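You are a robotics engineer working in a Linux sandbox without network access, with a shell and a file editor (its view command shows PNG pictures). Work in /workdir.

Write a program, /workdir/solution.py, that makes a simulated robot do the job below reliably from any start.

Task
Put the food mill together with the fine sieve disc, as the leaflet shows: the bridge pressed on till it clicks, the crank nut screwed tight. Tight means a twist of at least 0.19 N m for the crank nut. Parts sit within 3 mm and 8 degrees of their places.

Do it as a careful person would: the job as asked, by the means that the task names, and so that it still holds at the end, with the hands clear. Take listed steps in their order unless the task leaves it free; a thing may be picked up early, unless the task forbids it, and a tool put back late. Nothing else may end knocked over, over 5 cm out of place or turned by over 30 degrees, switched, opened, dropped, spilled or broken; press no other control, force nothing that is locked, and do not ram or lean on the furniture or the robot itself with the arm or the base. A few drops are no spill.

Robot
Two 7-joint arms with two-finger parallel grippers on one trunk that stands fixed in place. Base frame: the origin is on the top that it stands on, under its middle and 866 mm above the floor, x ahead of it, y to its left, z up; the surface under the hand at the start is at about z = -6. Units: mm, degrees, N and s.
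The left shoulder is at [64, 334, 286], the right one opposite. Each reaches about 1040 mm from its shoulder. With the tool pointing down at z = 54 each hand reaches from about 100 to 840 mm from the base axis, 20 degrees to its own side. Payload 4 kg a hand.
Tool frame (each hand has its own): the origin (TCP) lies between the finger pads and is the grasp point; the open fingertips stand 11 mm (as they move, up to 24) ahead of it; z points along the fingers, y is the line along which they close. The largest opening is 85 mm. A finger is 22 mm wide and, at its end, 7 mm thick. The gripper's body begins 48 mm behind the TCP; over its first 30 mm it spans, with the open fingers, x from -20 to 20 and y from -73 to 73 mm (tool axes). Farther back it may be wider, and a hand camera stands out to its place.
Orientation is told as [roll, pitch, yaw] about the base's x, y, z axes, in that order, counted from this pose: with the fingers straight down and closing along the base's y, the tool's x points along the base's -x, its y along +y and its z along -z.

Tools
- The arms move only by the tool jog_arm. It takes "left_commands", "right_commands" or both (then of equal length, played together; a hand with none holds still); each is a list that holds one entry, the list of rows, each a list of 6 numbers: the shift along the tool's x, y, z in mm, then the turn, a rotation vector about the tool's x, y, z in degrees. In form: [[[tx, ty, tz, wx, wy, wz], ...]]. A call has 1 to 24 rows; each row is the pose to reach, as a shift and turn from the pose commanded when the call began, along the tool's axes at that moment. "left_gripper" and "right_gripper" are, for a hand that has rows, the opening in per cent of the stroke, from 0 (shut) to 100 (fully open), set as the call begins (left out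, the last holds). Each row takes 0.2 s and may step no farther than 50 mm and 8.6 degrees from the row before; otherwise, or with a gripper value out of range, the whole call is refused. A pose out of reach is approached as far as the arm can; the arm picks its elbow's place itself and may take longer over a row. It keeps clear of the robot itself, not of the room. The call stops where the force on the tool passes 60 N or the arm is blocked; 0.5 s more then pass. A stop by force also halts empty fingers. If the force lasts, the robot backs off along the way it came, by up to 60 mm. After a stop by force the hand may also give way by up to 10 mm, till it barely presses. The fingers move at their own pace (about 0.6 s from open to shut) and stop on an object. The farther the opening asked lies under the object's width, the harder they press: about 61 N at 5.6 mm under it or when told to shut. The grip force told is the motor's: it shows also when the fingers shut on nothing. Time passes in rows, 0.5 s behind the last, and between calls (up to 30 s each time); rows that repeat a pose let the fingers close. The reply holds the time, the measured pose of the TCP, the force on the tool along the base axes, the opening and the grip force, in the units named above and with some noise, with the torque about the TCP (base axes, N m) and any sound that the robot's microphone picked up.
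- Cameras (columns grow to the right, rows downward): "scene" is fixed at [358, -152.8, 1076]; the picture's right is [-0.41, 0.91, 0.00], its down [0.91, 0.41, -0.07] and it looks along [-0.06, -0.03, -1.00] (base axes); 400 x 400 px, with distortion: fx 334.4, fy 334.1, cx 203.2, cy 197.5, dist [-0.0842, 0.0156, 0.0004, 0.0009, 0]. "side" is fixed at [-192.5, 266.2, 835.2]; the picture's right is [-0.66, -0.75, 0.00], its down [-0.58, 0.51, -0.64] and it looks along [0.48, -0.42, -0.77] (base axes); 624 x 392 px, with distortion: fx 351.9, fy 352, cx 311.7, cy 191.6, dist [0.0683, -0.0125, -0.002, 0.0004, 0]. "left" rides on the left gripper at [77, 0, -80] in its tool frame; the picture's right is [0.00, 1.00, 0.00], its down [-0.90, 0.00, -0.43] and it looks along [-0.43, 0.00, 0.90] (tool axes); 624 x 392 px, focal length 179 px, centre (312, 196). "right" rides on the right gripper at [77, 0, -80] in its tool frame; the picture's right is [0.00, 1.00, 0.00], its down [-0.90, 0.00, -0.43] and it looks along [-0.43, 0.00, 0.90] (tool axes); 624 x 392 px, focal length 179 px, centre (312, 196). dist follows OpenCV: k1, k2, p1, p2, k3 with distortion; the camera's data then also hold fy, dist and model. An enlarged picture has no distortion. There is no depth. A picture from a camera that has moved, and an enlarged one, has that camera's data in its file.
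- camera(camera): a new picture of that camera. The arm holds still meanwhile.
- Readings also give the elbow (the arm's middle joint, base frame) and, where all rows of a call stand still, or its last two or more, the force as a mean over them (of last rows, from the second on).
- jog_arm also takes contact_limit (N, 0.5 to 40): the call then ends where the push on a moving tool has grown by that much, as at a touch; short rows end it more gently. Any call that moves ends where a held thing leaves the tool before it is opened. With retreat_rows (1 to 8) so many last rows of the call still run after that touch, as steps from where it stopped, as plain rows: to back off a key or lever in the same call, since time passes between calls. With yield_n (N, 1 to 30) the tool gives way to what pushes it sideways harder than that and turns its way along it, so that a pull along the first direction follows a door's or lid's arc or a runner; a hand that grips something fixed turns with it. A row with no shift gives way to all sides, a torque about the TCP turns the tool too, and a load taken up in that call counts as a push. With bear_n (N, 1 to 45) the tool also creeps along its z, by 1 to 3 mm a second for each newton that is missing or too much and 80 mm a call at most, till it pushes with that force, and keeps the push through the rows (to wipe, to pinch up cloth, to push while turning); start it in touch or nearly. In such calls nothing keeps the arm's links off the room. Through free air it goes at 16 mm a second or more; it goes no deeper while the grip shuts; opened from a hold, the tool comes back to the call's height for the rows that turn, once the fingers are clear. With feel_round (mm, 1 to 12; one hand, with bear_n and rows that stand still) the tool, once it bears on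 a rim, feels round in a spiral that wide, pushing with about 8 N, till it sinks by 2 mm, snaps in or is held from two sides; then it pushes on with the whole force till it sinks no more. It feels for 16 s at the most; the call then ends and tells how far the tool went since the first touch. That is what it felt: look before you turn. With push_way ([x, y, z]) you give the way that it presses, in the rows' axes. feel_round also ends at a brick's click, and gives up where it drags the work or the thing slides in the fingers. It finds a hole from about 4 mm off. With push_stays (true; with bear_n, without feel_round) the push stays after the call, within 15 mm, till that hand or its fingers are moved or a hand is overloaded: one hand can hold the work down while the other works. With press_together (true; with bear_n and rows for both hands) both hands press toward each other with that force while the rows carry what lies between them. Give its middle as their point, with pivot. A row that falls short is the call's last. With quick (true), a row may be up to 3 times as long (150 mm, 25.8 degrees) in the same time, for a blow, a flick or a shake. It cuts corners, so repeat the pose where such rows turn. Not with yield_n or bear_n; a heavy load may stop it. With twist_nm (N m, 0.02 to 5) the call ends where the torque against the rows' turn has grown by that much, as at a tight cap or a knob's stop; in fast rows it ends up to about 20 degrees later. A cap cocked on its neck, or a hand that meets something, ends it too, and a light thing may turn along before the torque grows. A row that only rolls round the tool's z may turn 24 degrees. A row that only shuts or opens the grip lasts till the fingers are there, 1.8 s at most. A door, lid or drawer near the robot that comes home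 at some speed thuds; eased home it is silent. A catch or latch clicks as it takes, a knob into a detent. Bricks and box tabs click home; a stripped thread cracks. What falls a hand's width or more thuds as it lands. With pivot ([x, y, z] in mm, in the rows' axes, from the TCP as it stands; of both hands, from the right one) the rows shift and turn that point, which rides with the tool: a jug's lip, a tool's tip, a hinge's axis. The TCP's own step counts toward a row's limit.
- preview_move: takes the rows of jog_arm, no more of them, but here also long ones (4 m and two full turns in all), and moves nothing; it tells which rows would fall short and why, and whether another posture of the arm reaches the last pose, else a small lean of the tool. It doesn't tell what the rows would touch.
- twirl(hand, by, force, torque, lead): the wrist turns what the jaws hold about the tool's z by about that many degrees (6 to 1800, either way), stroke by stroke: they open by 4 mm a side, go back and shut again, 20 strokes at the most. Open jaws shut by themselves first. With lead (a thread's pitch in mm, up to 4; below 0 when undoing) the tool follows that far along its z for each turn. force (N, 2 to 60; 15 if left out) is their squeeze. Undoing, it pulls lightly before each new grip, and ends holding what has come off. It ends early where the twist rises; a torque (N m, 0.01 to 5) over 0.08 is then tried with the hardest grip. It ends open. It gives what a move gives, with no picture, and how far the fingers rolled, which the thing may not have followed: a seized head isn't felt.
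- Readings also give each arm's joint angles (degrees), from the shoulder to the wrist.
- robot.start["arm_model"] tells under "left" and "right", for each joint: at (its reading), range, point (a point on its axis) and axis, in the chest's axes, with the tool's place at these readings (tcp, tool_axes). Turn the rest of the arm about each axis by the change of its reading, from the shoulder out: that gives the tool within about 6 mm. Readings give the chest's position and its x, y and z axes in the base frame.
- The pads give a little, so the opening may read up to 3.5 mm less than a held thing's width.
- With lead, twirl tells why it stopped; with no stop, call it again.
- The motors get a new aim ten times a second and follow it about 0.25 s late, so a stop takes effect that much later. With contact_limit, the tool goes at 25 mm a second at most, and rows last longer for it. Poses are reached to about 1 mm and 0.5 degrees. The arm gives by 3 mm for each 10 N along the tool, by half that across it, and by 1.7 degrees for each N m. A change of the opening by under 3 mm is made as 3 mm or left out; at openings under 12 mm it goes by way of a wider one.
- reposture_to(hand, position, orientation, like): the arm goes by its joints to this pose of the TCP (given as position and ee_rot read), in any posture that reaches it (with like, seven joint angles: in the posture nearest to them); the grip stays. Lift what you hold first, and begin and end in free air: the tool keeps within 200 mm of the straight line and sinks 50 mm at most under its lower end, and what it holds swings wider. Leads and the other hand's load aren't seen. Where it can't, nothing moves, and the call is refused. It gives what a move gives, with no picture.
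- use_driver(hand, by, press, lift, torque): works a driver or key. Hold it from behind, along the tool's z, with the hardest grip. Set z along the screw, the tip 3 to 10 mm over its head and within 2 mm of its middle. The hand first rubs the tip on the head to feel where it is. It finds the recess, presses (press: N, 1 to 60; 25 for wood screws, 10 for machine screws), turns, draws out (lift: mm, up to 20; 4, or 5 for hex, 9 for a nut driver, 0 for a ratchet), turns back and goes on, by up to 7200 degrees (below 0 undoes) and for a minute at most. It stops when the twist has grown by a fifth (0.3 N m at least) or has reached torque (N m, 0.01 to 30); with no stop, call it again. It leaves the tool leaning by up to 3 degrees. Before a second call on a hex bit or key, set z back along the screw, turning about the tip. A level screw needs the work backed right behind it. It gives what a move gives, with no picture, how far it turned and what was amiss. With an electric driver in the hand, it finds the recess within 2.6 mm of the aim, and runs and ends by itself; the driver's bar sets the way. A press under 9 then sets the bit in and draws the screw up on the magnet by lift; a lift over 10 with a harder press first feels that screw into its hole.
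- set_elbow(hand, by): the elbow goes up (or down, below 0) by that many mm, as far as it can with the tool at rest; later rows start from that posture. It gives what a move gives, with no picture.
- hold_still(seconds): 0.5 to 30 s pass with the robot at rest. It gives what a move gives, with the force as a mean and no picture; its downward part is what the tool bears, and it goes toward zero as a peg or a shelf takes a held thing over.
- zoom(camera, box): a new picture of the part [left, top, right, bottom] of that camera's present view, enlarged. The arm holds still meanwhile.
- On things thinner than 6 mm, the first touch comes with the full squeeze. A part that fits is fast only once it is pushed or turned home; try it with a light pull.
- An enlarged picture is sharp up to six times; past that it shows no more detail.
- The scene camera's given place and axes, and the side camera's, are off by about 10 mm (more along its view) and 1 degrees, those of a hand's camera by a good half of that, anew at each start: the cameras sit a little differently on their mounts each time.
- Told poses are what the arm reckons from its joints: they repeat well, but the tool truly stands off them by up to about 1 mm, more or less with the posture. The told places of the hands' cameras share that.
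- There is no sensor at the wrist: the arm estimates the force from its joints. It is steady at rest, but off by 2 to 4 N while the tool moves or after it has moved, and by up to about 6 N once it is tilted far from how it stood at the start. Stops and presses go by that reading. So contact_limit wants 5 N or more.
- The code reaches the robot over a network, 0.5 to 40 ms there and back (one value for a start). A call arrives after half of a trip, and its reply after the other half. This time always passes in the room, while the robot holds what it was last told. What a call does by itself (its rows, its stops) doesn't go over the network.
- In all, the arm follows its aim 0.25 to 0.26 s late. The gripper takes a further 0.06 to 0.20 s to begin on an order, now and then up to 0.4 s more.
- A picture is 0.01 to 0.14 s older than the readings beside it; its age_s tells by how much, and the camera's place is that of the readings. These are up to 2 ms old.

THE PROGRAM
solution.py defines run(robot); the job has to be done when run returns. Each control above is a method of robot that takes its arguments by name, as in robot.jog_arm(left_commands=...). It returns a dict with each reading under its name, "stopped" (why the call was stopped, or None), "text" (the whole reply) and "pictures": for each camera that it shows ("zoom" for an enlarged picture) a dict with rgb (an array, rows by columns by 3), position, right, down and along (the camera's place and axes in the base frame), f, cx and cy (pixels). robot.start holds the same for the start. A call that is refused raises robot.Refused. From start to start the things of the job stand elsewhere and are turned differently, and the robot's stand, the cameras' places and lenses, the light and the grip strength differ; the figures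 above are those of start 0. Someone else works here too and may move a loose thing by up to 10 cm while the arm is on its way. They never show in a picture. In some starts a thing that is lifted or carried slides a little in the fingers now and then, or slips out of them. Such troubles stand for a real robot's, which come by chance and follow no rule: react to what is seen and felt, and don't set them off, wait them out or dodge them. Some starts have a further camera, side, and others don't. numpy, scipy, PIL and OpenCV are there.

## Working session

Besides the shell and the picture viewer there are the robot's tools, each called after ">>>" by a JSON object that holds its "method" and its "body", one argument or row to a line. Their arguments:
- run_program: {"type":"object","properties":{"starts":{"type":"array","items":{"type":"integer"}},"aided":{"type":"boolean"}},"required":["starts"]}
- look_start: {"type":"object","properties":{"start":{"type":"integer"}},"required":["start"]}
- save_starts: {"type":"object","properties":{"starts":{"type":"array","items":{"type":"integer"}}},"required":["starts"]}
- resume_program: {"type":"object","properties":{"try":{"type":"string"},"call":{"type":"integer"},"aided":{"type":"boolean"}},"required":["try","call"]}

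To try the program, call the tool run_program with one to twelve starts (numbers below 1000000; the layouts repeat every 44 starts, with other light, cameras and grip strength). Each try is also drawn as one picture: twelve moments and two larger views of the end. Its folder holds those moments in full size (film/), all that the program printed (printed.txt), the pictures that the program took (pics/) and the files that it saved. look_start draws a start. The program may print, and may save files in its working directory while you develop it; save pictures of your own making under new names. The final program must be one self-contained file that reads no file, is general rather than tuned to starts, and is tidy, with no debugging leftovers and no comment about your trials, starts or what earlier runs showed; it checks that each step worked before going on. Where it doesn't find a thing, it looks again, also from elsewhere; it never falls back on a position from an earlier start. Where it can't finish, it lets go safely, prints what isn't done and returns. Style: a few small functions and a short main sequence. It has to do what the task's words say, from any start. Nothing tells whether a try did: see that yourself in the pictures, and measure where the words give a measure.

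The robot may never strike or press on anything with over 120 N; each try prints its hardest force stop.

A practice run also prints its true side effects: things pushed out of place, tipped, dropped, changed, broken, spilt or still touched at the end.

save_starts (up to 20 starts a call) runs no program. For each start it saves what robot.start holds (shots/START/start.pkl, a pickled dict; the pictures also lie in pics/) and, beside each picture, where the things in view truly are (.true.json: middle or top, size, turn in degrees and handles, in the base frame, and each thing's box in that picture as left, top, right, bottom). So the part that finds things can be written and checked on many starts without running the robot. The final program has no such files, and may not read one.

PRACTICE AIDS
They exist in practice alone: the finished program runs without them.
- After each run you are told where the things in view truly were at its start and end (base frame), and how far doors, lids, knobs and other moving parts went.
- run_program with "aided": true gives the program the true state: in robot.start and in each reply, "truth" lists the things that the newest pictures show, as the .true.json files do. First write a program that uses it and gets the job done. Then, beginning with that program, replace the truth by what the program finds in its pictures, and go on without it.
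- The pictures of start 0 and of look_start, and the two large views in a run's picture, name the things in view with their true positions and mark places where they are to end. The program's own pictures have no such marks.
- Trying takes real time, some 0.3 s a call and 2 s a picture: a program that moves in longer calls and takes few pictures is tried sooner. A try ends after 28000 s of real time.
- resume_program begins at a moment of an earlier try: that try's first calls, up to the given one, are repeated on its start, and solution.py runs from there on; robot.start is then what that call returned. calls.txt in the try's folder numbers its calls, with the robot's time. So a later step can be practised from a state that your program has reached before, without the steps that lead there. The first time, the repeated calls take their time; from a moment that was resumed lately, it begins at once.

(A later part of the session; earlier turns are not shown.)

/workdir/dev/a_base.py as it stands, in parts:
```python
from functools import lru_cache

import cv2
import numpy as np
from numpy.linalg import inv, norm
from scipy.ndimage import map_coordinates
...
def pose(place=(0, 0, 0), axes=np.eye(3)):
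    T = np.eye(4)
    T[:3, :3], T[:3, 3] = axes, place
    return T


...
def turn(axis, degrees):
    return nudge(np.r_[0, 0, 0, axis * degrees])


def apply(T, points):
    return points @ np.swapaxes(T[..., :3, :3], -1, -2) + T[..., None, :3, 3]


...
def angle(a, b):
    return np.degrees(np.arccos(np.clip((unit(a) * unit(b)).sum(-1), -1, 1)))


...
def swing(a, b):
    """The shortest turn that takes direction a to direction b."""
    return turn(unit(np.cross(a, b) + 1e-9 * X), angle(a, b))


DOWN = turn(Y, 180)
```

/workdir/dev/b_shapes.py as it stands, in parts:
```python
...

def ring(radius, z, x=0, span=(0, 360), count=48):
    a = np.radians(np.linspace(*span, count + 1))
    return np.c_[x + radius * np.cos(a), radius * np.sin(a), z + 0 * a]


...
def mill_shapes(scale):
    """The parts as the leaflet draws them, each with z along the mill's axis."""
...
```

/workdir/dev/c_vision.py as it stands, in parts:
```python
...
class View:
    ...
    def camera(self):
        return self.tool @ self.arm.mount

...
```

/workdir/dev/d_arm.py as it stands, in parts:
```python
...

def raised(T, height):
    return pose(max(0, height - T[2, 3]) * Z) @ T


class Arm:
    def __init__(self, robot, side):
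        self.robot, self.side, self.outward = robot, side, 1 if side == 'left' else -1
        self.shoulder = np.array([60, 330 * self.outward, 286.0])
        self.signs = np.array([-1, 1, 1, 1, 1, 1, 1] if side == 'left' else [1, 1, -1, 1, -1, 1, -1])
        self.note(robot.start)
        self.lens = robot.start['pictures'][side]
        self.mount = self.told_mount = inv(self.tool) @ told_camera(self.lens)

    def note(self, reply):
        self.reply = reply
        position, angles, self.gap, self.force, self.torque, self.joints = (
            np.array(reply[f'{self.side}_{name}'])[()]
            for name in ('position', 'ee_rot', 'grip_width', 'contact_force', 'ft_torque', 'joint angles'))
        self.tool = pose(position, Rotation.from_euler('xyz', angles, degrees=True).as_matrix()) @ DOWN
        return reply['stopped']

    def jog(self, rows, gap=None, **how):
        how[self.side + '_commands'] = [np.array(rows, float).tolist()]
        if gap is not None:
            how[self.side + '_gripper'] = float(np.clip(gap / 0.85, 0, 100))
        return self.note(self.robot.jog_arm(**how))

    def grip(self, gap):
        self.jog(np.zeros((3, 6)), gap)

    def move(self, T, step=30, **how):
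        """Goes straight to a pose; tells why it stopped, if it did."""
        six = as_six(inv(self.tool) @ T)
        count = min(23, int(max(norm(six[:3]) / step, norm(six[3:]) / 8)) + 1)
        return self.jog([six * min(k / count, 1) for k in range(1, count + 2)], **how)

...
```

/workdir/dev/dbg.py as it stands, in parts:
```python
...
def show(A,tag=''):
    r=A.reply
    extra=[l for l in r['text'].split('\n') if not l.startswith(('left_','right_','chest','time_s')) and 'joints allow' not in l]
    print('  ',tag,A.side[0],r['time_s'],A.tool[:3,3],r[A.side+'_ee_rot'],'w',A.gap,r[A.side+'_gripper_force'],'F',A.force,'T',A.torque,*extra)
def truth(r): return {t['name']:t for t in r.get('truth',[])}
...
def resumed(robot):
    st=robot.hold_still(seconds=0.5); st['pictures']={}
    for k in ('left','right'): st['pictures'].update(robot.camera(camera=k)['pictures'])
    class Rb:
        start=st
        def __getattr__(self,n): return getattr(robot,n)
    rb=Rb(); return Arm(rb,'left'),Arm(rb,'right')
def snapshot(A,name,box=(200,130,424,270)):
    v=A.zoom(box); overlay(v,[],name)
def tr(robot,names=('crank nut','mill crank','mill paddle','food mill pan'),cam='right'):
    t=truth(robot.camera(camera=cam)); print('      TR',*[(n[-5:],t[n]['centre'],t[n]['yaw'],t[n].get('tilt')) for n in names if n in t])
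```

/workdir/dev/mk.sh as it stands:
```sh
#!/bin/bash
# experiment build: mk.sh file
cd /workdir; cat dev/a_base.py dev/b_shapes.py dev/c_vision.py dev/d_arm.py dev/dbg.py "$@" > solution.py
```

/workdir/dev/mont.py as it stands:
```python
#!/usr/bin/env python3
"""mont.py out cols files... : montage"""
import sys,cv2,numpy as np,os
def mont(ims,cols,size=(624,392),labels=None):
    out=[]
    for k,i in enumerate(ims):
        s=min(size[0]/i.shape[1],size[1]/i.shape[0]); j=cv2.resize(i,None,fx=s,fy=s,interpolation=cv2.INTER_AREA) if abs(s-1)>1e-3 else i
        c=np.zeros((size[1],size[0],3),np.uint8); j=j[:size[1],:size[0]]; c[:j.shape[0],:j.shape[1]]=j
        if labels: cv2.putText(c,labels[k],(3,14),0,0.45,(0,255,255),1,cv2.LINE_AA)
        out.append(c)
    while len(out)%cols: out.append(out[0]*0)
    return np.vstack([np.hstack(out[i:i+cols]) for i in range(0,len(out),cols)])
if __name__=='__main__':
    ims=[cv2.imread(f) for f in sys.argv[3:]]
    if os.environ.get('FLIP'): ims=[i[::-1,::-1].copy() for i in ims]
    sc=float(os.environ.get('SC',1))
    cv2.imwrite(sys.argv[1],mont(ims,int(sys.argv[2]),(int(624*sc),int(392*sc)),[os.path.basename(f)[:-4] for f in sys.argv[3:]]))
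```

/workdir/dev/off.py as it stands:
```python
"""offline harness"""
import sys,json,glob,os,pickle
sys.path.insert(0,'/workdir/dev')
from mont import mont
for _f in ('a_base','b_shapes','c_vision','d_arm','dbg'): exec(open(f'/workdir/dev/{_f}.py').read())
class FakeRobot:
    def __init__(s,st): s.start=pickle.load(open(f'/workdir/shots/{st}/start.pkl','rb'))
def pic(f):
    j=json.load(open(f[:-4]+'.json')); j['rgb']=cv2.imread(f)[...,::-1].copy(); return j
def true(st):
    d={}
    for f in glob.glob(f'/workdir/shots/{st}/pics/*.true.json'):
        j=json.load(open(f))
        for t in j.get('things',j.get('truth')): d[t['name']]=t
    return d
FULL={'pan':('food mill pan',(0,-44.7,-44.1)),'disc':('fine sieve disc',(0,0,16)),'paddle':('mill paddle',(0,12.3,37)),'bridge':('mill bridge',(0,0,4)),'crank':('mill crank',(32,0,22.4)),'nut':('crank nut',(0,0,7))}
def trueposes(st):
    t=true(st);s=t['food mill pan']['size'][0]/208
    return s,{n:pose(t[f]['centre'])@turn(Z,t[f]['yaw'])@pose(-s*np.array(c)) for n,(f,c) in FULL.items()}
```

```bash
cd /workdir/runs/016_start23 && head -12 printed.txt | cut -c1-230
```

```text
    r 588.1 [423.7 140.4 135. ] [0.3, 0.1, -42.9] w 37.1 0.0 F [-0.1 -0.6  0.7] T [ 0.1  -0.1   0.02]
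[ 28.1  59.7 -59.3  66.2  49.3  78.1  55.5]
0 -42.9 w 25.4 RT 0.06 Nm -0.00 nut -103.0 [424.0, 141.0, 113.0] crank 62.0 [382.0, 147.0]
[] -67.2 w 25.4 RT 0.02 Nm 0.01 nut -127.0 [424.0, 141.0, 113.0] crank 62.0 [382.0, 147.0]
[] -91.1 w 25.4 RT 0.11 Nm -0.01 nut -151.0 [424.0, 141.0, 113.0] crank 62.0 [382.0, 147.0]
[] -101.3 w 25.4 RT 0.05 Nm -0.00 nut -162.0 [424.0, 140.0, 113.0] crank 62.0 [382.0, 147.0]
[] -110.9 w 25.4 RT 0.03 Nm 0.05 nut -171.0 [424.0, 140.0, 113.0] crank 62.0 [382.0, 147.0]
[] -120.8 w 25.4 RT 0.11 Nm 0.14 nut 179.0 [424.0, 140.0, 113.0] crank 61.0 [382.0, 147.0]
[] -130.9 w 25.4 RT 0.2 Nm 0.21 nut 169.0 [423.0, 140.0, 113.0] crank 60.0 [382.0, 147.0]
[] -140.7 w 25.4 RT 0.25 Nm 0.27 nut 159.0 [423.0, 141.0, 113.0] crank 59.0 [381.0, 148.0]
[] -150.5 w 25.4 RT 0.35 Nm 0.34 nut 149.0 [422.0, 142.0, 113.0] crank 58.0 [381.0, 148.0]
[] -160.3 w 25.4 RT 0.4 Nm 0.43 nut 139.0 [422.0, 143.0, 113.0] crank 56.0 [380.0, 148.0]
```

```bash
cd /workdir && cat >> dev/dbg.py <<'E'
class Ears:
    def __init__(s,r): s.r=r; s.start=r.start; s.Refused=r.Refused
    def __getattr__(s,n):
        def f(**k):
            o=getattr(s.r,n)(**k)
            for l in o['text'].split('\n'):
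                if 'heard' in l or 'reach' in l: print('   >>>',n,o.get('time_s'),l[:150])
            return o
        return f
E
cat > tmp/exp3.py <<'E'
def run(robot):
    robot=Ears(robot);L,R=resumed(robot);A=R
    A.move(pose((423.8,141,135.2))@turn(Z,53)@DOWN);A.jog([[0,0,0,0,0,-22.7*k] for k in list(range(1,12))+[11]]);show(A);print(A.joints)
    A.grip(0)
    def rd(tag):
        r=robot.hold_still(seconds=.5);A.note(r);L.note(r)
        t=truth(robot.camera(camera='right'))
        print(tag,r['right_ee_rot'][2],'w',A.gap,'RT',A.torque[2],'Nm %.2f'%((np.array(r['left_mean force'])@turn(Z,62-90)[:3,0]-.86)*.06),'rel',(t['mill paddle']['yaw']-t['crank nut']['yaw'])%360,t['crank nut']['centre'],t['crank nut']['foot_top_z'],'crank',t['mill crank']['yaw']-t['mill paddle']['yaw'],t['mill crank']['foot_top_z'],t['mill crank']['tilt'],t['mill paddle']['foot_top_z'])
    rd('0')
    for i in range(20):
        d=24 if i<2 else 10
        A.jog([[0,0,0,0,0,d]]*2);rd('')
        if i in (1,5,8,10,12,19): snapshot(L,'l%d'%i,(260,20,364,86))
E
dev/mk.sh tmp/exp3.py
```

```text
(no output)
```

>>> {"method": "resume_program", "body": {
  "try": "014_start23",
  "call": 277,
  "aided": true
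}}

```text
start 23: the program ran to its end; ended at 632 s after 74 calls; force stops 0; side effects: fm crank is still touched; fm nut is still touched; picture: runs/017_start23/film.png
truly, at the start (base frame, mm): food mill pan middle [382.0, 147.0, 44.0], turned -99.0 degrees; fine sieve disc middle [318.0, 422.0, 19.0], turned -10.0 degrees; mill paddle middle [307.0, -54.0, 52.0], turned -78.0 degrees; mill crank middle [327.0, -183.0, 33.0], turned -98.0 degrees; mill bridge middle [420.0, -134.0, 18.0], turned -98.0 degrees; crank nut middle [205.0, -149.0, 10.0], turned 24.0 degrees; nutcracker lever middle [735.0, 253.0, 195.0], turned to -0.0 degrees (shut 0.0, open 62.0); food mill right board middle [340.0, -123.0, 12.0], turned -98.0 degrees; hazelnut cup middle [264.0, -321.0, 30.0], turned -128.0 degrees; food mill leaflet middle [627.0, -24.0, 125.0], turned -98.0 degrees
truly, at the end (base frame, mm): food mill pan middle [381.0, 148.0, 45.0], turned -99.0 degrees; fine sieve disc middle [423.0, 141.0, 34.0], turned 173.0 degrees; mill paddle middle [429.0, 150.0, 69.0], turned -37.0 degrees; mill crank middle [438.0, 167.0, 117.0], turned 58.0 degrees; mill bridge middle [423.0, 141.0, 90.0], turned -99.0 degrees; crank nut middle [423.0, 142.0, 114.0], turned 53.0 degrees; food mill left board middle [402.0, 421.0, -2.0], turned -99.0 degrees; food mill leaflet middle [627.0, -24.0, 125.0], turned -98.0 degrees; nutcracker middle [705.0, 257.0, 28.0], turned -98.0 degrees; nutcracker lever middle [735.0, 253.0, 195.0], turned to -0.0 degrees (shut 0.0, open 62.0); coarse sieve disc middle [468.0, 467.0, 19.0], turned -99.0 degrees; food mill right board middle [340.0, -123.0, 12.0], turned -98.0 degrees; juice glass middle [382.0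, 615.0, 33.0], turned 82.0 degrees; citrus press middle [738.0, 505.0, 90.0], turned -98.0 degrees
truly, parts that move: nutcracker lever turns from 0 (shut) to 62 (open) degrees: -0 at the start, -0 to -0 on the way, -0 at the end
6  77.9  41.6]
0 -57.3 w 26.1 RT 0.1 Nm -0.00 rel 71.0 [424.0, 141.0, 113.0] [106.0, 120.0] crank 94.0 [94.0, 138.0] 1 [21.0, 115.0]
 -81.2 w 26.1 RT -0.02 Nm 0.01 rel 94.0 [424.0, 141.0, 113.0] [106.0, 120.0] crank 95.0 [94.0, 137.0] 1 [22.0, 114.0]
 -105.3 w 26.1 RT 0.09 Nm 0.02 rel 118.0 [424.0, 141.0, 113.0] [106.0, 120.0] crank 95.0 [94.0, 137.0] 1 [22.0, 114.0]
 -115.5 w 26.1 RT 0.01 Nm 0.01 rel 128.0 [424.0, 141.0, 113.0] [106.0, 120.0] crank 95.0 [94.0, 137.0] 1 [22.0, 114.0]
 -125.5 w 26.1 RT -0.01 Nm 0.04 rel 138.0 [424.0, 141.0, 113.0] [106.0, 120.0] crank 95.0 [94.0, 137.0] 1 [22.0, 114.0]
 -135.2 w 26.1 RT 0.09 Nm 0.14 rel 146.0 [424.0, 141.0, 113.0] [106.0, 120.0] crank 95.0 [94.0, 137.0] 1 [22.0, 114.0]
 -145.1 w 26.1 RT 0.13 Nm 0.20 rel 155.0 [424.0, 141.0, 113.0] [106.0, 120.0] crank 95.0 [94.0, 137.0] 1 [22.0, 114.0]
 -155.0 w 26.1 RT 0.29 Nm 0.28 rel 164.0 [423.0, 141.0, 113.0] [106.0, 120.0] crank 95.0 [95.0, 137.0] 0 [22.0, 114.0]
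 -165.1 w 26.1 RT 0.18 Nm 0.21 rel 166.0 [423.0, 141.0, 113.0] [106.0, 120.0] crank 96.0 [94.0, 137.0] 1 [22.0, 114.0]
 -175.6 w 24.6 RT 0.01 Nm -0.02 rel 167.0 [424.0, 141.0, 113.0] [106.0, 120.0] crank 95.0 [94.0, 137.0] 1 [22.0, 115.0]
 174.9 w 24.6 RT 0.11 Nm 0.07 rel 174.0 [424.0, 141.0, 113.0] [106.0, 120.0] crank 96.0 [94.0, 137.0] 1 [22.0, 114.0]
 165.0 w 24.6 RT 0.23 Nm 0.07 rel 184.0 [424.0, 141.0, 113.0] [106.0, 120.0] crank 95.0 [94.0, 138.0] 1 [22.0, 115.0]
 154.7 w 24.6 RT 0.13 Nm 0.11 rel 195.0 [424.0, 141.0, 113.0] [107.0, 120.0] crank 95.0 [95.0, 138.0] 1 [22.0, 115.0]
 144.9 w 24.6 RT 0.11 Nm 0.13 rel 204.0 [424.0, 141.0, 114.0] [107.0, 121.0] crank 95.0 [96.0, 138.0] 1 [23.0, 115.0]
 134.7 w 24.6 RT 0.18 Nm 0.13 rel 213.0 [424.0, 141.0, 113.0] [107.0, 120.0] crank 96.0 [95.0, 138.0] 1 [23.0, 115.0]
 125.1 w 24.6 RT 0.24 Nm 0.15 rel 223.0 [424.0, 141.0, 114.0] [107.0, 120.0] crank 96.0 [96.0, 138.0] 1 [23.0, 115.0]
 114.8 w 24.6 RT 0.19 Nm 0.18 rel 233.0 [424.0, 141.0, 114.0] [107.0, 120.0] crank 95.0 [96.0, 138.0] 0 [23.0, 115.0]
 105.0 w 24.2 RT 0.21 Nm 0.21 rel 242.0 [423.0, 141.0, 114.0] [107.0, 121.0] crank 95.0 [96.0, 138.0] 0 [23.0, 115.0]
 95.0 w 24.2 RT 0.31 Nm 0.23 rel 252.0 [423.0, 142.0, 114.0] [107.0, 120.0] crank 95.0 [96.0, 138.0] 0 [23.0, 115.0]
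 85.1 w 24.2 RT 0.25 Nm 0.25 rel 260.0 [423.0, 142.0, 114.0] [107.0, 120.0] crank 96.0 [96.0, 138.0] 0 [23.0, 115.0]
 75.1 w 24.2 RT 0.36 Nm 0.27 rel 270.0 [423.0, 142.0, 114.0] [107.0, 121.0] crank 95.0 [96.0, 138.0] 0 [23.0, 115.0]
```

```bash
cd /workdir/runs/017_start23 && head -8 printed.txt | cut -c1-230
```

```text
    r 587.7 [424.1 141.  134.7] [0.3, 0.0, -57.3] w 37.1 0.0 F [-0.2 -0.5  0.2] T [ 0.05 -0.07  0.12]
[ 28.6  59.4 -58.2  65.9  48.6  77.9  41.6]
0 -57.3 w 26.1 RT 0.1 Nm -0.00 rel 71.0 [424.0, 141.0, 113.0] [106.0, 120.0] crank 94.0 [94.0, 138.0] 1 [21.0, 115.0]
 -81.2 w 26.1 RT -0.02 Nm 0.01 rel 94.0 [424.0, 141.0, 113.0] [106.0, 120.0] crank 95.0 [94.0, 137.0] 1 [22.0, 114.0]
 -105.3 w 26.1 RT 0.09 Nm 0.02 rel 118.0 [424.0, 141.0, 113.0] [106.0, 120.0] crank 95.0 [94.0, 137.0] 1 [22.0, 114.0]
 -115.5 w 26.1 RT 0.01 Nm 0.01 rel 128.0 [424.0, 141.0, 113.0] [106.0, 120.0] crank 95.0 [94.0, 137.0] 1 [22.0, 114.0]
 -125.5 w 26.1 RT -0.01 Nm 0.04 rel 138.0 [424.0, 141.0, 113.0] [106.0, 120.0] crank 95.0 [94.0, 137.0] 1 [22.0, 114.0]
 -135.2 w 26.1 RT 0.09 Nm 0.14 rel 146.0 [424.0, 141.0, 113.0] [106.0, 120.0] crank 95.0 [94.0, 137.0] 1 [22.0, 114.0]
```

```bash
cd /workdir && tail -1 runs/017_start23/calls.txt; python3 - <<'E'
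s=open('tmp/exp3.py').read()
s=s.replace("    A.move(pose((423.8,141,135.2))@turn(Z,53)@DOWN);A.jog([[0,0,0,0,0,-22.7*k] for k in list(range(1,12))+[11]]);show(A);print(A.joints)","    A.grip(38);A.jog([[0,0,0,0,0,-22.5*k] for k in list(range(1,15))+[14]]);show(A);print(A.joints)")
s=s.replace("range(20)","range(16)").replace("d=24 if i<2 else 10","d=20").replace("        if i in (1,5,8,10,12,19): snapshot(L,'l%d'%i,(260,20,364,86))\n","").replace(",t['crank nut']['foot_top_z']","").replace(",t['mill paddle']['foot_top_z']","")
open('tmp/exp3.py','w').write(s)
E
dev/mk.sh tmp/exp3.py
```

```text
351 631.6 s zoom
```

>>> {"method": "resume_program", "body": {
  "try": "017_start23",
  "call": 350,
  "aided": true
}}

```text
start 23: the program ran to its end; ended at 676 s after 56 calls; force stops 0; side effects: fm nut is still touched; picture: runs/018_start23/film.png
truly, at the start (base frame, mm): food mill pan middle [382.0, 147.0, 44.0], turned -99.0 degrees; fine sieve disc middle [318.0, 422.0, 19.0], turned -10.0 degrees; mill paddle middle [307.0, -54.0, 52.0], turned -78.0 degrees; mill crank middle [327.0, -183.0, 33.0], turned -98.0 degrees; mill bridge middle [420.0, -134.0, 18.0], turned -98.0 degrees; crank nut middle [205.0, -149.0, 10.0], turned 24.0 degrees; nutcracker lever middle [735.0, 253.0, 195.0], turned to -0.0 degrees (shut 0.0, open 62.0); food mill right board middle [340.0, -123.0, 12.0], turned -98.0 degrees; hazelnut cup middle [264.0, -321.0, 30.0], turned -128.0 degrees; food mill leaflet middle [627.0, -24.0, 125.0], turned -98.0 degrees
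truly, at the end (base frame, mm): food mill pan middle [375.0, 157.0, 46.0], turned -96.0 degrees; fine sieve disc middle [417.0, 151.0, 38.0], turned 179.0 degrees; mill paddle middle [424.0, 163.0, 72.0], turned -52.0 degrees; mill crank middle [435.0, 184.0, 118.0], turned 44.0 degrees; mill bridge middle [415.0, 159.0, 94.0], turned -96.0 degrees; crank nut middle [414.0, 163.0, 117.0], turned -59.0 degrees; food mill left board middle [402.0, 421.0, -2.0], turned -99.0 degrees; food mill leaflet middle [627.0, -24.0, 125.0], turned -98.0 degrees; nutcracker middle [705.0, 257.0, 28.0], turned -98.0 degrees; coarse sieve disc middle [468.0, 467.0, 19.0], turned -99.0 degrees; nutcracker lever middle [735.0, 253.0, 195.0], turned to -0.0 degrees (shut 0.0, open 62.0); food mill right board middle [340.0, -123.0, 12.0], turned -98.0 degrees; juice glass middle [382.0, 615.0, 33.0], turned 82.0 degrees; citrus press middle [738.0, 505.0, 90.0], turned -98.0 degrees
truly, parts that move: nutcracker lever turns from 0 (shut) to 62 (open) degrees: -0 at the start, -0 to -0 on the way, -0 at the end
    r 640.7 [423.4 141.  135.4] [0.4, -0.2, 29.4] w 38.2 0.1 F [-0.8 -0.1  0.9] T [-0.12 -0.18  0.08]
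[ 26.1  64.  -69.2  66.   57.7  83.  124. ]
0 29.4 w 25.0 RT 0.1 Nm 0.03 rel 270.0 [424.0, 141.0, 113.0] crank 96.0 [94.0, 137.0] 1
 9.8 w 25.0 RT 0.24 Nm 0.23 rel 287.0 [423.0, 141.0, 113.0] crank 96.0 [94.0, 137.0] 1
 -9.9 w 25.0 RT 0.27 Nm 0.22 rel 307.0 [423.0, 141.0, 112.0] crank 96.0 [94.0, 137.0] 1
 -30.0 w 25.0 RT 0.38 Nm 0.27 rel 326.0 [423.0, 142.0, 113.0] crank 96.0 [94.0, 137.0] 1
 -49.7 w 25.0 RT 0.31 Nm 0.30 rel 346.0 [423.0, 142.0, 113.0] crank 96.0 [94.0, 138.0] 1
 -69.8 w 25.0 RT 0.38 Nm 0.38 rel 4.0 [422.0, 142.0, 113.0] crank 96.0 [93.0, 138.0] 2
 -89.5 w 26.1 RT 0.48 Nm 0.43 rel 8.0 [421.0, 145.0, 114.0] crank 96.0 [94.0, 139.0] 3
 -110.2 w 24.6 RT 0.16 Nm 0.19 rel 7.0 [424.0, 142.0, 113.0] crank 96.0 [93.0, 138.0] 2
 -129.0 w 25.7 RT 0.6 Nm 0.59 rel 8.0 [421.0, 147.0, 114.0] crank 96.0 [93.0, 139.0] 3
 -150.4 w 24.6 RT 0.0 Nm 0.02 rel 7.0 [423.0, 142.0, 113.0] crank 97.0 [93.0, 138.0] 2
 -169.0 w 25.0 RT 0.56 Nm 0.54 rel 7.0 [419.0, 145.0, 113.0] crank 97.0 [95.0, 138.0] 1
 169.9 w 26.1 RT 0.25 Nm 0.23 rel 8.0 [419.0, 143.0, 113.0] crank 96.0 [95.0, 139.0] 2
 149.9 w 24.2 RT 0.31 Nm 0.33 rel 8.0 [418.0, 145.0, 113.0] crank 97.0 [95.0, 139.0] 3
 130.6 w 25.7 RT 0.57 Nm 0.51 rel 8.0 [415.0, 151.0, 115.0] crank 97.0 [96.0, 141.0] 4
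 109.4 w 0.0 RT 0.1 Nm 0.04 rel 8.0 [414.0, 161.0, 117.0] crank 96.0 [93.0, 143.0] 8
 89.6 w 0.0 RT 0.08 Nm 0.08 rel 8.0 [413.0, 164.0, 117.0] crank 95.0 [93.0, 143.0] 9
 69.6 w 0.0 RT -0.14 Nm 0.08 rel 7.0 [414.0, 163.0, 117.0] crank 96.0 [93.0, 143.0] 9
```

```bash
cd /workdir
grep -E " 24[0-9]\.[0-9]" runs/011_start23/calls.txt | tr '\n' ';'; cat > tmp/exp3.py <<'E'
def run(robot):
    robot=Ears(robot);L,R=resumed(robot);A=R;tr(robot)
    T=A.tool
    A.grip(38);show(A,'open');tr(robot)
    robot.hold_still(seconds=20);tr(robot)
    A.move(pose((2,2,0))@T@turn(Z,40));A.grip(0);show(A,'shut');tr(robot)
    A.move(pose(6*Z)@A.tool,step=2);show(A,'up');tr(robot)
    print(A.reply.keys())
E
dev/mk.sh tmp/exp3.py
```

```text
152 240.3 s jog_arm;153 241.2 s jog_arm;154 242.1 s jog_arm;155 245.2 s jog_arm;156 245.2 s zoom;157 247.5 s jog_arm;158 249.6 s jog_arm;
```

>>> {"method": "resume_program", "body": {
  "try": "012_start23",
  "call": 245,
  "aided": true
}}

```text
start 23: the program ran to its end; ended at 413 s after 13 calls; force stops 0; side effects: fm nut is still touched; picture: runs/019_start23/film.png
truly, at the start (base frame, mm): food mill pan middle [382.0, 147.0, 44.0], turned -99.0 degrees; fine sieve disc middle [318.0, 422.0, 19.0], turned -10.0 degrees; mill paddle middle [307.0, -54.0, 52.0], turned -78.0 degrees; mill crank middle [327.0, -183.0, 33.0], turned -98.0 degrees; mill bridge middle [420.0, -134.0, 18.0], turned -98.0 degrees; crank nut middle [205.0, -149.0, 10.0], turned 24.0 degrees; nutcracker lever middle [735.0, 253.0, 195.0], turned to -0.0 degrees (shut 0.0, open 62.0); food mill right board middle [340.0, -123.0, 12.0], turned -98.0 degrees; hazelnut cup middle [264.0, -321.0, 30.0], turned -128.0 degrees;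 food mill leaflet middle [627.0, -24.0, 125.0], turned -98.0 degrees
truly, at the end (base frame, mm): food mill pan middle [382.0, 147.0, 44.0], turned -99.0 degrees; fine sieve disc middle [423.0, 140.0, 33.0], turned 171.0 degrees; mill paddle middle [434.0, 139.0, 74.0], turned -98.0 degrees; mill crank middle [455.0, 138.0, 120.0], turned -8.0 degrees; mill bridge middle [424.0, 140.0, 90.0], turned -99.0 degrees; crank nut middle [424.0, 142.0, 124.0], turned -127.0 degrees; food mill leaflet middle [627.0, -24.0, 125.0], turned -98.0 degrees; food mill right board middle [340.0, -123.0, 12.0], turned -98.0 degrees; food mill left board middle [402.0, 421.0, -2.0], turned -99.0 degrees; juice glass middle [382.0, 615.0, 33.0], turned 82.0 degrees; nutcracker lever middle [735.0, 253.0, 195.0], turned to -0.0 degrees (shut 0.0, open 62.0); nutcracker middle [705.0, 257.0, 28.0], turned -98.0 degrees; coarse sieve disc middle [468.0, 467.0, 19.0], turned -99.0 degrees; raclette pan middle [326.0, 826.0, 3.0], turned -8.0 degrees
truly, parts that move: nutcracker lever turns from 0 (shut) to 62 (open) degrees: -0 at the start, -0 to -0 on the way, -0 at the end
      TR ('k nut', [425.0, 141.0, 118.0], -127.0, 1) ('crank', [455.0, 137.0, 114.0], -8.0, 5) ('addle', [435.0, 139.0, 68.0], -98.0, 1) ('l pan', [382.0, 147.0, 44.0], -99.0, 0)
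   open r 387.3 [424.9 141.1 135.8] [-0.1, 0.4, -126.2] w 37.8 0.1 F [-1.9 -1.1  1.8] T [ 0.11 -0.24 -0.02]
      TR ('k nut', [425.0, 140.0, 118.0], -127.0, 2) ('crank', [456.0, 136.0, 114.0], -8.0, 5) ('addle', [435.0, 138.0, 68.0], -98.0, 2) ('l pan', [382.0, 147.0, 44.0], -99.0, 0)
      TR ('k nut', [425.0, 140.0, 118.0], -127.0, 2) ('crank', [456.0, 136.0, 114.0], -8.0, 5) ('addle', [435.0, 138.0, 68.0], -98.0, 2) ('l pan', [382.0, 147.0, 44.0], -99.0, 0)
   shut r 411.1 [427.5 142.7 137.7] [-0.2, 0.4, -166.4] w 26.1 41.3 F [-1.3 -2.7  0.1] T [-0.21 -0.22 -0.04]
      TR ('k nut', [425.0, 142.0, 118.0], -127.0, 2) ('crank', [455.0, 138.0, 114.0], -8.0, 5) ('addle', [435.0, 139.0, 68.0], -98.0, 2) ('l pan', [382.0, 147.0, 44.0], -99.0, 0)
   up r 412.5 [427.3 142.6 143.5] [-0.3, 0.5, -166.4] w 26.1 41.8 F [-0.4 -1.8 -1.2] T [-0.13 -0.24 -0.04]
      TR ('k nut', [424.0, 142.0, 124.0], -127.0, 2) ('crank', [455.0, 138.0, 120.0], -8.0, 5) ('addle', [434.0, 139.0, 74.0], -98.0, 2) ('l pan', [382.0, 147.0, 44.0], -99.0, 0)
dict_keys(['stopped', 'text', 'time_s', 'left_position', 'left_ee_rot', 'left_contact_force', 'left_ft_torque', 'left_grip_width', 'left_gripper_force', 'left_joint angles', 'left_elbow', 'right_position', 'right_ee_rot', 'right_contact_force', 'right_ft_torque', 'right_grip_width', 'right_gripper_force', 'right_joint angles', 'right_elbow', "right joints allow a turn about the tool's z of", 'chest position', 'chest axes', 'truth', 'pictures'])
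```

```bash
cd /workdir && cat > tmp/exp3.py <<'E'
def run(robot):
    robot=Ears(robot);L,R=resumed(robot);A=R;N=('mill bridge','mill paddle','food mill pan');tr(robot,N);show(A)
    T=A.tool
    A.grip(36);show(A,'open');tr(robot,N)
    A.move(pose(18*Z)@T);A.grip(16);show(A,'narrow');snapshot(A,'a')
    A.move(pose(8*Z)@T,step=2,contact_limit=6);show(A,'touch')
    for f in (6,8,10,12,14,20,30,45):
        A.jog(np.zeros((8,6)),bear_n=f);show(A,'press');tr(robot,N)
    snapshot(A,'b')
E
dev/mk.sh tmp/exp3.py
```

```text
(no output)
```

>>> {"method": "resume_program", "body": {
  "try": "011_start23",
  "call": 156,
  "aided": true
}}

```text
start 23: the program ran to its end; ended at 269 s after 27 calls; force stops 0; side effects: fm paddle is still touched; fm bridge is still touched; picture: runs/020_start23/film.png
truly, at the start (base frame, mm): food mill pan middle [382.0, 147.0, 44.0], turned -99.0 degrees; fine sieve disc middle [318.0, 422.0, 19.0], turned -10.0 degrees; mill paddle middle [307.0, -54.0, 52.0], turned -78.0 degrees; mill crank middle [327.0, -183.0, 33.0], turned -98.0 degrees; mill bridge middle [420.0, -134.0, 18.0], turned -98.0 degrees; crank nut middle [205.0, -149.0, 10.0], turned 24.0 degrees; nutcracker lever middle [735.0, 253.0, 195.0], turned to -0.0 degrees (shut 0.0, open 62.0); food mill right board middle [340.0, -123.0, 12.0], turned -98.0 degrees; hazelnut cup middle [264.0, -321.0, 30.0], turned -128.0 degrees; food mill leaflet middle [627.0, -24.0, 125.0], turned -98.0 degrees
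truly, at the end (base frame, mm): food mill pan middle [382.0, 147.0, 44.0], turned -99.0 degrees; fine sieve disc middle [424.0, 141.0, 33.0], turned 171.0 degrees; mill paddle middle [435.0, 139.0, 68.0], turned -100.0 degrees; mill crank middle [327.0, -183.0, 33.0], turned -98.0 degrees; mill bridge middle [424.0, 141.0, 90.0], turned -99.0 degrees; crank nut middle [205.0, -149.0, 10.0], turned 24.0 degrees; food mill leaflet middle [627.0, -24.0, 125.0], turned -98.0 degrees; food mill right board middle [340.0, -123.0, 12.0], turned -98.0 degrees; food mill left board middle [402.0, 421.0, -2.0], turned -99.0 degrees; juice glass middle [382.0, 615.0, 33.0], turned 82.0 degrees; nutcracker middle [705.0, 257.0, 28.0], turned -98.0 degrees; nutcracker lever middle [735.0, 253.0, 195.0], turned to -0.0 degrees (shut 0.0, open 62.0); coarse sieve disc middle [468.0, 467.0, 19.0], turned -99.0 degrees; raclette pan middle [326.0, 826.0, 3.0], turned -8.0 degrees
truly, parts that move: nutcracker lever turns from 0 (shut) to 62 (open) degrees: -0 at the start, -0 to -0 on the way, -0 at the end; oat flaker crank turns from 0 (shut) to 360 (open) degrees: 0 at the start, 0 to 0 on the way, 0 at the end
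1.6 F [-1.6 -0.9  2.5] T [ 0.01 -0.29  0.14]
   open r 247.8 [424.9 141.1 105.6] [-1.4, 0.6, -98.9] w 36.3 0.1 F [-1.6 -0.8  1. ] T [ 0.11 -0.21  0.09]
      TR ('ridge', [424.0, 141.0, 91.0], -99.0, 0) ('addle', [435.0, 139.0, 68.0], -99.0, 0) ('l pan', [382.0, 147.0, 44.0], -99.0, 0)
   narrow r 250.1 [424.6 141.  124.4] [-0.9, 0.7, -98.9] w 15.6 0.0 F [-1.8 -0.7  0.7] T [ 0.12 -0.3  -0.01]
   touch r 252.2 [424.7 141.1 116.6] [-0.8, 0.6, -98.9] w 15.6 0.0 F [-2.  -2.2  6. ] T [ 0.03 -0.26  0.11]
   press r 254.3 [424.8 141.1 116.6] [-0.8, 0.6, -98.9] w 15.6 0.0 F [-1.9 -2.5  6.1] T [ 0.07 -0.25  0.12]
      TR ('ridge', [424.0, 141.0, 91.0], -99.0, 0) ('addle', [435.0, 139.0, 68.0], -99.0, 0) ('l pan', [382.0, 147.0, 44.0], -99.0, 0)
   >>> jog_arm 256.4 heard: snap
   press r 256.4 [425.2 140.6 115.8] [-0.7, 0.6, -98.9] w 15.6 0.1 F [-1.7 -3.2  7.6] T [ 0.05 -0.24  0.08] heard: snap
      TR ('ridge', [424.0, 140.0, 90.0], -99.0, 0) ('addle', [435.0, 139.0, 68.0], -99.0, 1) ('l pan', [382.0, 147.0, 44.0], -99.0, 0)
   press r 258.6 [426.  140.5 115.7] [-0.7, 0.5, -98.9] w 16.0 0.1 F [-2.  -4.9  9.5] T [ 0.02 -0.26  0.07]
      TR ('ridge', [424.0, 140.0, 90.0], -99.0, 0) ('addle', [435.0, 139.0, 68.0], -99.0, 1) ('l pan', [382.0, 147.0, 44.0], -99.0, 0)
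   press r 260.7 [426.  140.5 115.7] [-0.7, 0.6, -98.9] w 16.0 0.6 F [-2.3 -4.7 11.9] T [ 0.02 -0.22  0.05]
      TR ('ridge', [424.0, 140.0, 90.0], -99.0, 0) ('addle', [435.0, 139.0, 68.0], -99.0, 1) ('l pan', [382.0, 147.0, 44.0], -99.0, 0)
   press r 262.9 [426.1 140.6 115.6] [-0.7, 0.5, -98.9] w 16.0 1.2 F [-2.9 -6.1 14. ] T [-0.06 -0.21  0.06]
      TR ('ridge', [424.0, 140.0, 90.0], -99.0, 0) ('addle', [435.0, 139.0, 68.0], -99.0, 1) ('l pan', [382.0, 147.0, 44.0], -99.0, 0)
   press r 265.1 [426.2 140.6 115.6] [-0.7, 0.4, -98.9] w 16.4 1.7 F [-4.  -7.9 20.1] T [-0.14 -0.11  0.07]
      TR ('ridge', [424.0, 140.0, 90.0], -99.0, 0) ('addle', [435.0, 140.0, 68.0], -99.0, 1) ('l pan', [382.0, 147.0, 44.0], -99.0, 0)
   press r 267.2 [426.3 140.7 115.5] [-0.8, 0.5, -98.9] w 16.4 3.5 F [ -4.8 -11.   30.2] T [-0.25  0.07  0.09]
      TR ('ridge', [424.0, 141.0, 90.0], -99.0, 0) ('addle', [435.0, 140.0, 68.0], -99.0, 1) ('l pan', [382.0, 147.0, 44.0], -99.0, 0)
   press r 269.4 [426.1 140.8 115.6] [-0.5, 0.6, -99.0] w 14.4 6.4 F [ -9.6 -15.8  44.2] T [-0.52  0.    0.02]
      TR ('ridge', [424.0, 141.0, 90.0], -99.0, 0) ('addle', [435.0, 139.0, 68.0], -100.0, 1) ('l pan', [382.0, 147.0, 44.0], -99.0, 0)
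```

```bash
cd /workdir
python3 - <<'E'
s=open('dev/a_base.py').read()
s=s.replace("from functools import lru_cache\n","from functools import lru_cache\nfrom itertools import product\n").replace("from numpy.linalg","from numpy.lib.stride_tricks import sliding_window_view\nfrom numpy.linalg")
s=s.replace('''DOWN = turn(Y, 180)''','''def raised(T, height):
    """The pose, or stack of poses, lifted to that height if it lies lower."""
    T = T.copy()
    T[..., 2, 3] = np.maximum(T[..., 2, 3], height)
    return T


def enlarged(factor):
    return np.diag([factor, factor, factor, 1])


DOWN = turn(Y, 180)
YAWS = np.array([turn(Z, yaw) for yaw in range(0, 360, 15)])''')
open('dev/a_base.py','w').write(s)

s=open('dev/b_shapes.py').read()
s=s.replace('''

def ring(radius''','''
    def rests(self):
        """The ways it can lie on a flat top, upright first: poses with the lowest point at height 0."""
        middle, faces, ups = self.points.mean(0), ConvexHull(self.corners).equations, [Z]
        for face in faces:
            foot = middle - (face[:3] @ middle + face[3]) * face[:3]
            if (faces[:, :3] @ foot + faces[:, 3]).max() < 0.3 and angle(-face[:3], np.array(ups)).min() > 18:
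                ups.append(-face[:3])
        lying = [swing(up, Z) @ pose(-middle) for up in ups]
        return [pose(-apply(T, self.corners)[:, 2].min() * Z) @ T for T in lying]


def ring(radius''',1)
open('dev/b_shapes.py','w').write(s)
E
cat > tmp/o5.py <<'E'
exec(open('/workdir/dev/off.py').read())
t0=time.time();S=mill_shapes(1.);print(time.time()-t0)
for n,s in S.items():
    print(n,len(s.points),s.points.mean(0),[(int(angle(T[2,:3],Z)),int(np.degrees(np.arctan2(T[2,1],T[2,0])))) for T in s.rests()])
for st in range(44):
    t=true(st);p=t['mill paddle']
    print(st,[(n,v['centre'][:2],v['foot_top_z'][1]) for n,v in t.items() if 'foot_top_z' in v and 'centre' in v and v['foot_top_z'][1]>125 and v['centre'][0]<560 and abs(v['centre'][1])<760 and 'leafl' not in n],{k:v for k,v in p.items() if k not in('name','size','box')} if p['tilt'] else '')
E
python3 tmp/o5.py | cut -c1-250
```

```text
0.03697609901428223
pan 6967 [ -0.01 -70.62 -10.2 ] [(0, 90), (93, 148), (28, 67), (61, 29), (28, 112), (42, 43), (42, 136), (61, 150), (93, 31), (175, 90), (71, -82), (89, 90)]
disc 2520 [ 0.02 -0.01 11.43] [(0, 90), (150, -159), (150, 31), (150, 151), (150, -114), (150, 73), (150, -9), (150, -73), (150, 110), (179, 90)]
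paddle 4602 [-0.48  1.73 35.65] [(0, 90), (95, 107), (23, 36), (121, -14), (116, -138), (115, -176), (119, -48), (117, -108), (117, -87), (124, 33), (179, 90)]
bridge 1700 [-0.06 -0.02  4.4 ] [(0, 90), (89, 0), (87, 90), (89, 179), (87, -90), (179, 90)]
crank 2972 [55.19 -0.01 21.64] [(0, 90), (154, 0), (91, 179), (95, 161), (95, -161), (150, 41), (150, -41), (89, 91), (89, -91), (134, 176)]
nut 1932 [0.04 0.02 7.3 ] [(0, 90), (89, -108), (89, 41), (89, 18), (89, -161), (89, 176), (89, 138), (89, 63), (89, 93), (89, -3), (89, -41), (89, 116), (89, -138), (89, -63), (89, -86), (179, 90), (59, 131), (59, -33), (59, 56), (59, 153), (59, 176
0 [] {'centre': [335.0, -265.0, 48.0], 'yaw': -50.0, 'tilt': 21, 'foot_top_z': [-17.0, 112.0]}
1 [] {'centre': [281.0, -116.0, 52.0], 'yaw': 10.0, 'tilt': 21, 'foot_top_z': [-11.0, 115.0]}
2 [] 
3 [] {'centre': [321.0, -14.0, 53.0], 'yaw': -93.0, 'tilt': 21, 'foot_top_z': [-10.0, 116.0]}
4 [] {'centre': [299.0, -4.0, 52.0], 'yaw': 168.0, 'tilt': 21, 'foot_top_z': [-14.0, 118.0]}
5 [] 
6 [] {'centre': [343.0, -256.0, 47.0], 'yaw': 78.0, 'tilt': 21, 'foot_top_z': [-17.0, 111.0]}
7 [] {'centre': [348.0, -119.0, 51.0], 'yaw': 167.0, 'tilt': 21, 'foot_top_z': [-12.0, 114.0]}
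8 [] 
9 [] {'centre': [336.0, -69.0, 44.0], 'yaw': 38.0, 'tilt': 21, 'foot_top_z': [-18.0, 106.0]}
10 [] 
11 [] 
12 [] {'centre': [281.0, -46.0, 49.0], 'yaw': 100.0, 'tilt': 21, 'foot_top_z': [-13.0, 112.0]}
13 [] {'centre': [278.0, 21.0, 48.0], 'yaw': -60.0, 'tilt': 31, 'foot_top_z': [-20.0, 116.0]}
14 [] 
15 [] {'centre': [324.0, -114.0, 45.0], 'yaw': 81.0, 'tilt': 21, 'foot_top_z': [-18.0, 108.0]}
16 [] {'centre': [354.0, -114.0, 43.0], 'yaw': -125.0, 'tilt': 21, 'foot_top_z': [-21.0, 106.0]}
17 [] 
18 [] 
19 [] {'centre': [320.0, -110.0, 47.0], 'yaw': 167.0, 'tilt': 21, 'foot_top_z': [-15.0, 109.0]}
20 [] 
21 [] 
22 [] 
23 [] 
24 [] 
25 [] {'centre': [279.0, -82.0, 53.0], 'yaw': -40.0, 'tilt': 11, 'foot_top_z': [-5.0, 112.0]}
26 [] {'centre': [253.0, -80.0, 49.0], 'yaw': 56.0, 'tilt': 21, 'foot_top_z': [-13.0, 111.0]}
27 [] 
28 [] {'centre': [321.0, -57.0, 52.0], 'yaw': -36.0, 'tilt': 10, 'foot_top_z': [-3.0, 108.0]}
29 [] 
30 [] 
31 [] 
32 [] {'centre': [329.0, -15.0, 47.0], 'yaw': -102.0, 'tilt': 27, 'foot_top_z': [-23.0, 117.0]}
33 [] {'centre': [295.0, -34.0, 47.0], 'yaw': -125.0, 'tilt': 25, 'foot_top_z': [-19.0, 113.0]}
34 [] 
35 [] 
36 [] 
37 [] 
38 [] {'centre': [321.0, -93.0, 44.0], 'yaw': 78.0, 'tilt': 21, 'foot_top_z': [-19.0, 107.0]}
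39 [] 
40 [] {'centre': [336.0, 20.0, 50.0], 'yaw': -126.0, 'tilt': 21, 'foot_top_z': [-15.0, 115.0]}
41 [] {'centre': [366.0, -54.0, 42.0], 'yaw': -133.0, 'tilt': 41, 'foot_top_z': [-33.0, 117.0]}
42 [] {'centre': [420.0, -268.0, 50.0], 'yaw': 110.0, 'tilt': 21, 'foot_top_z': [-15.0, 115.0]}
43 [] {'centre': [298.0, -34.0, 53.0], 'yaw': -92.0, 'tilt': 21, 'foot_top_z': [-13.0, 119.0]}
```

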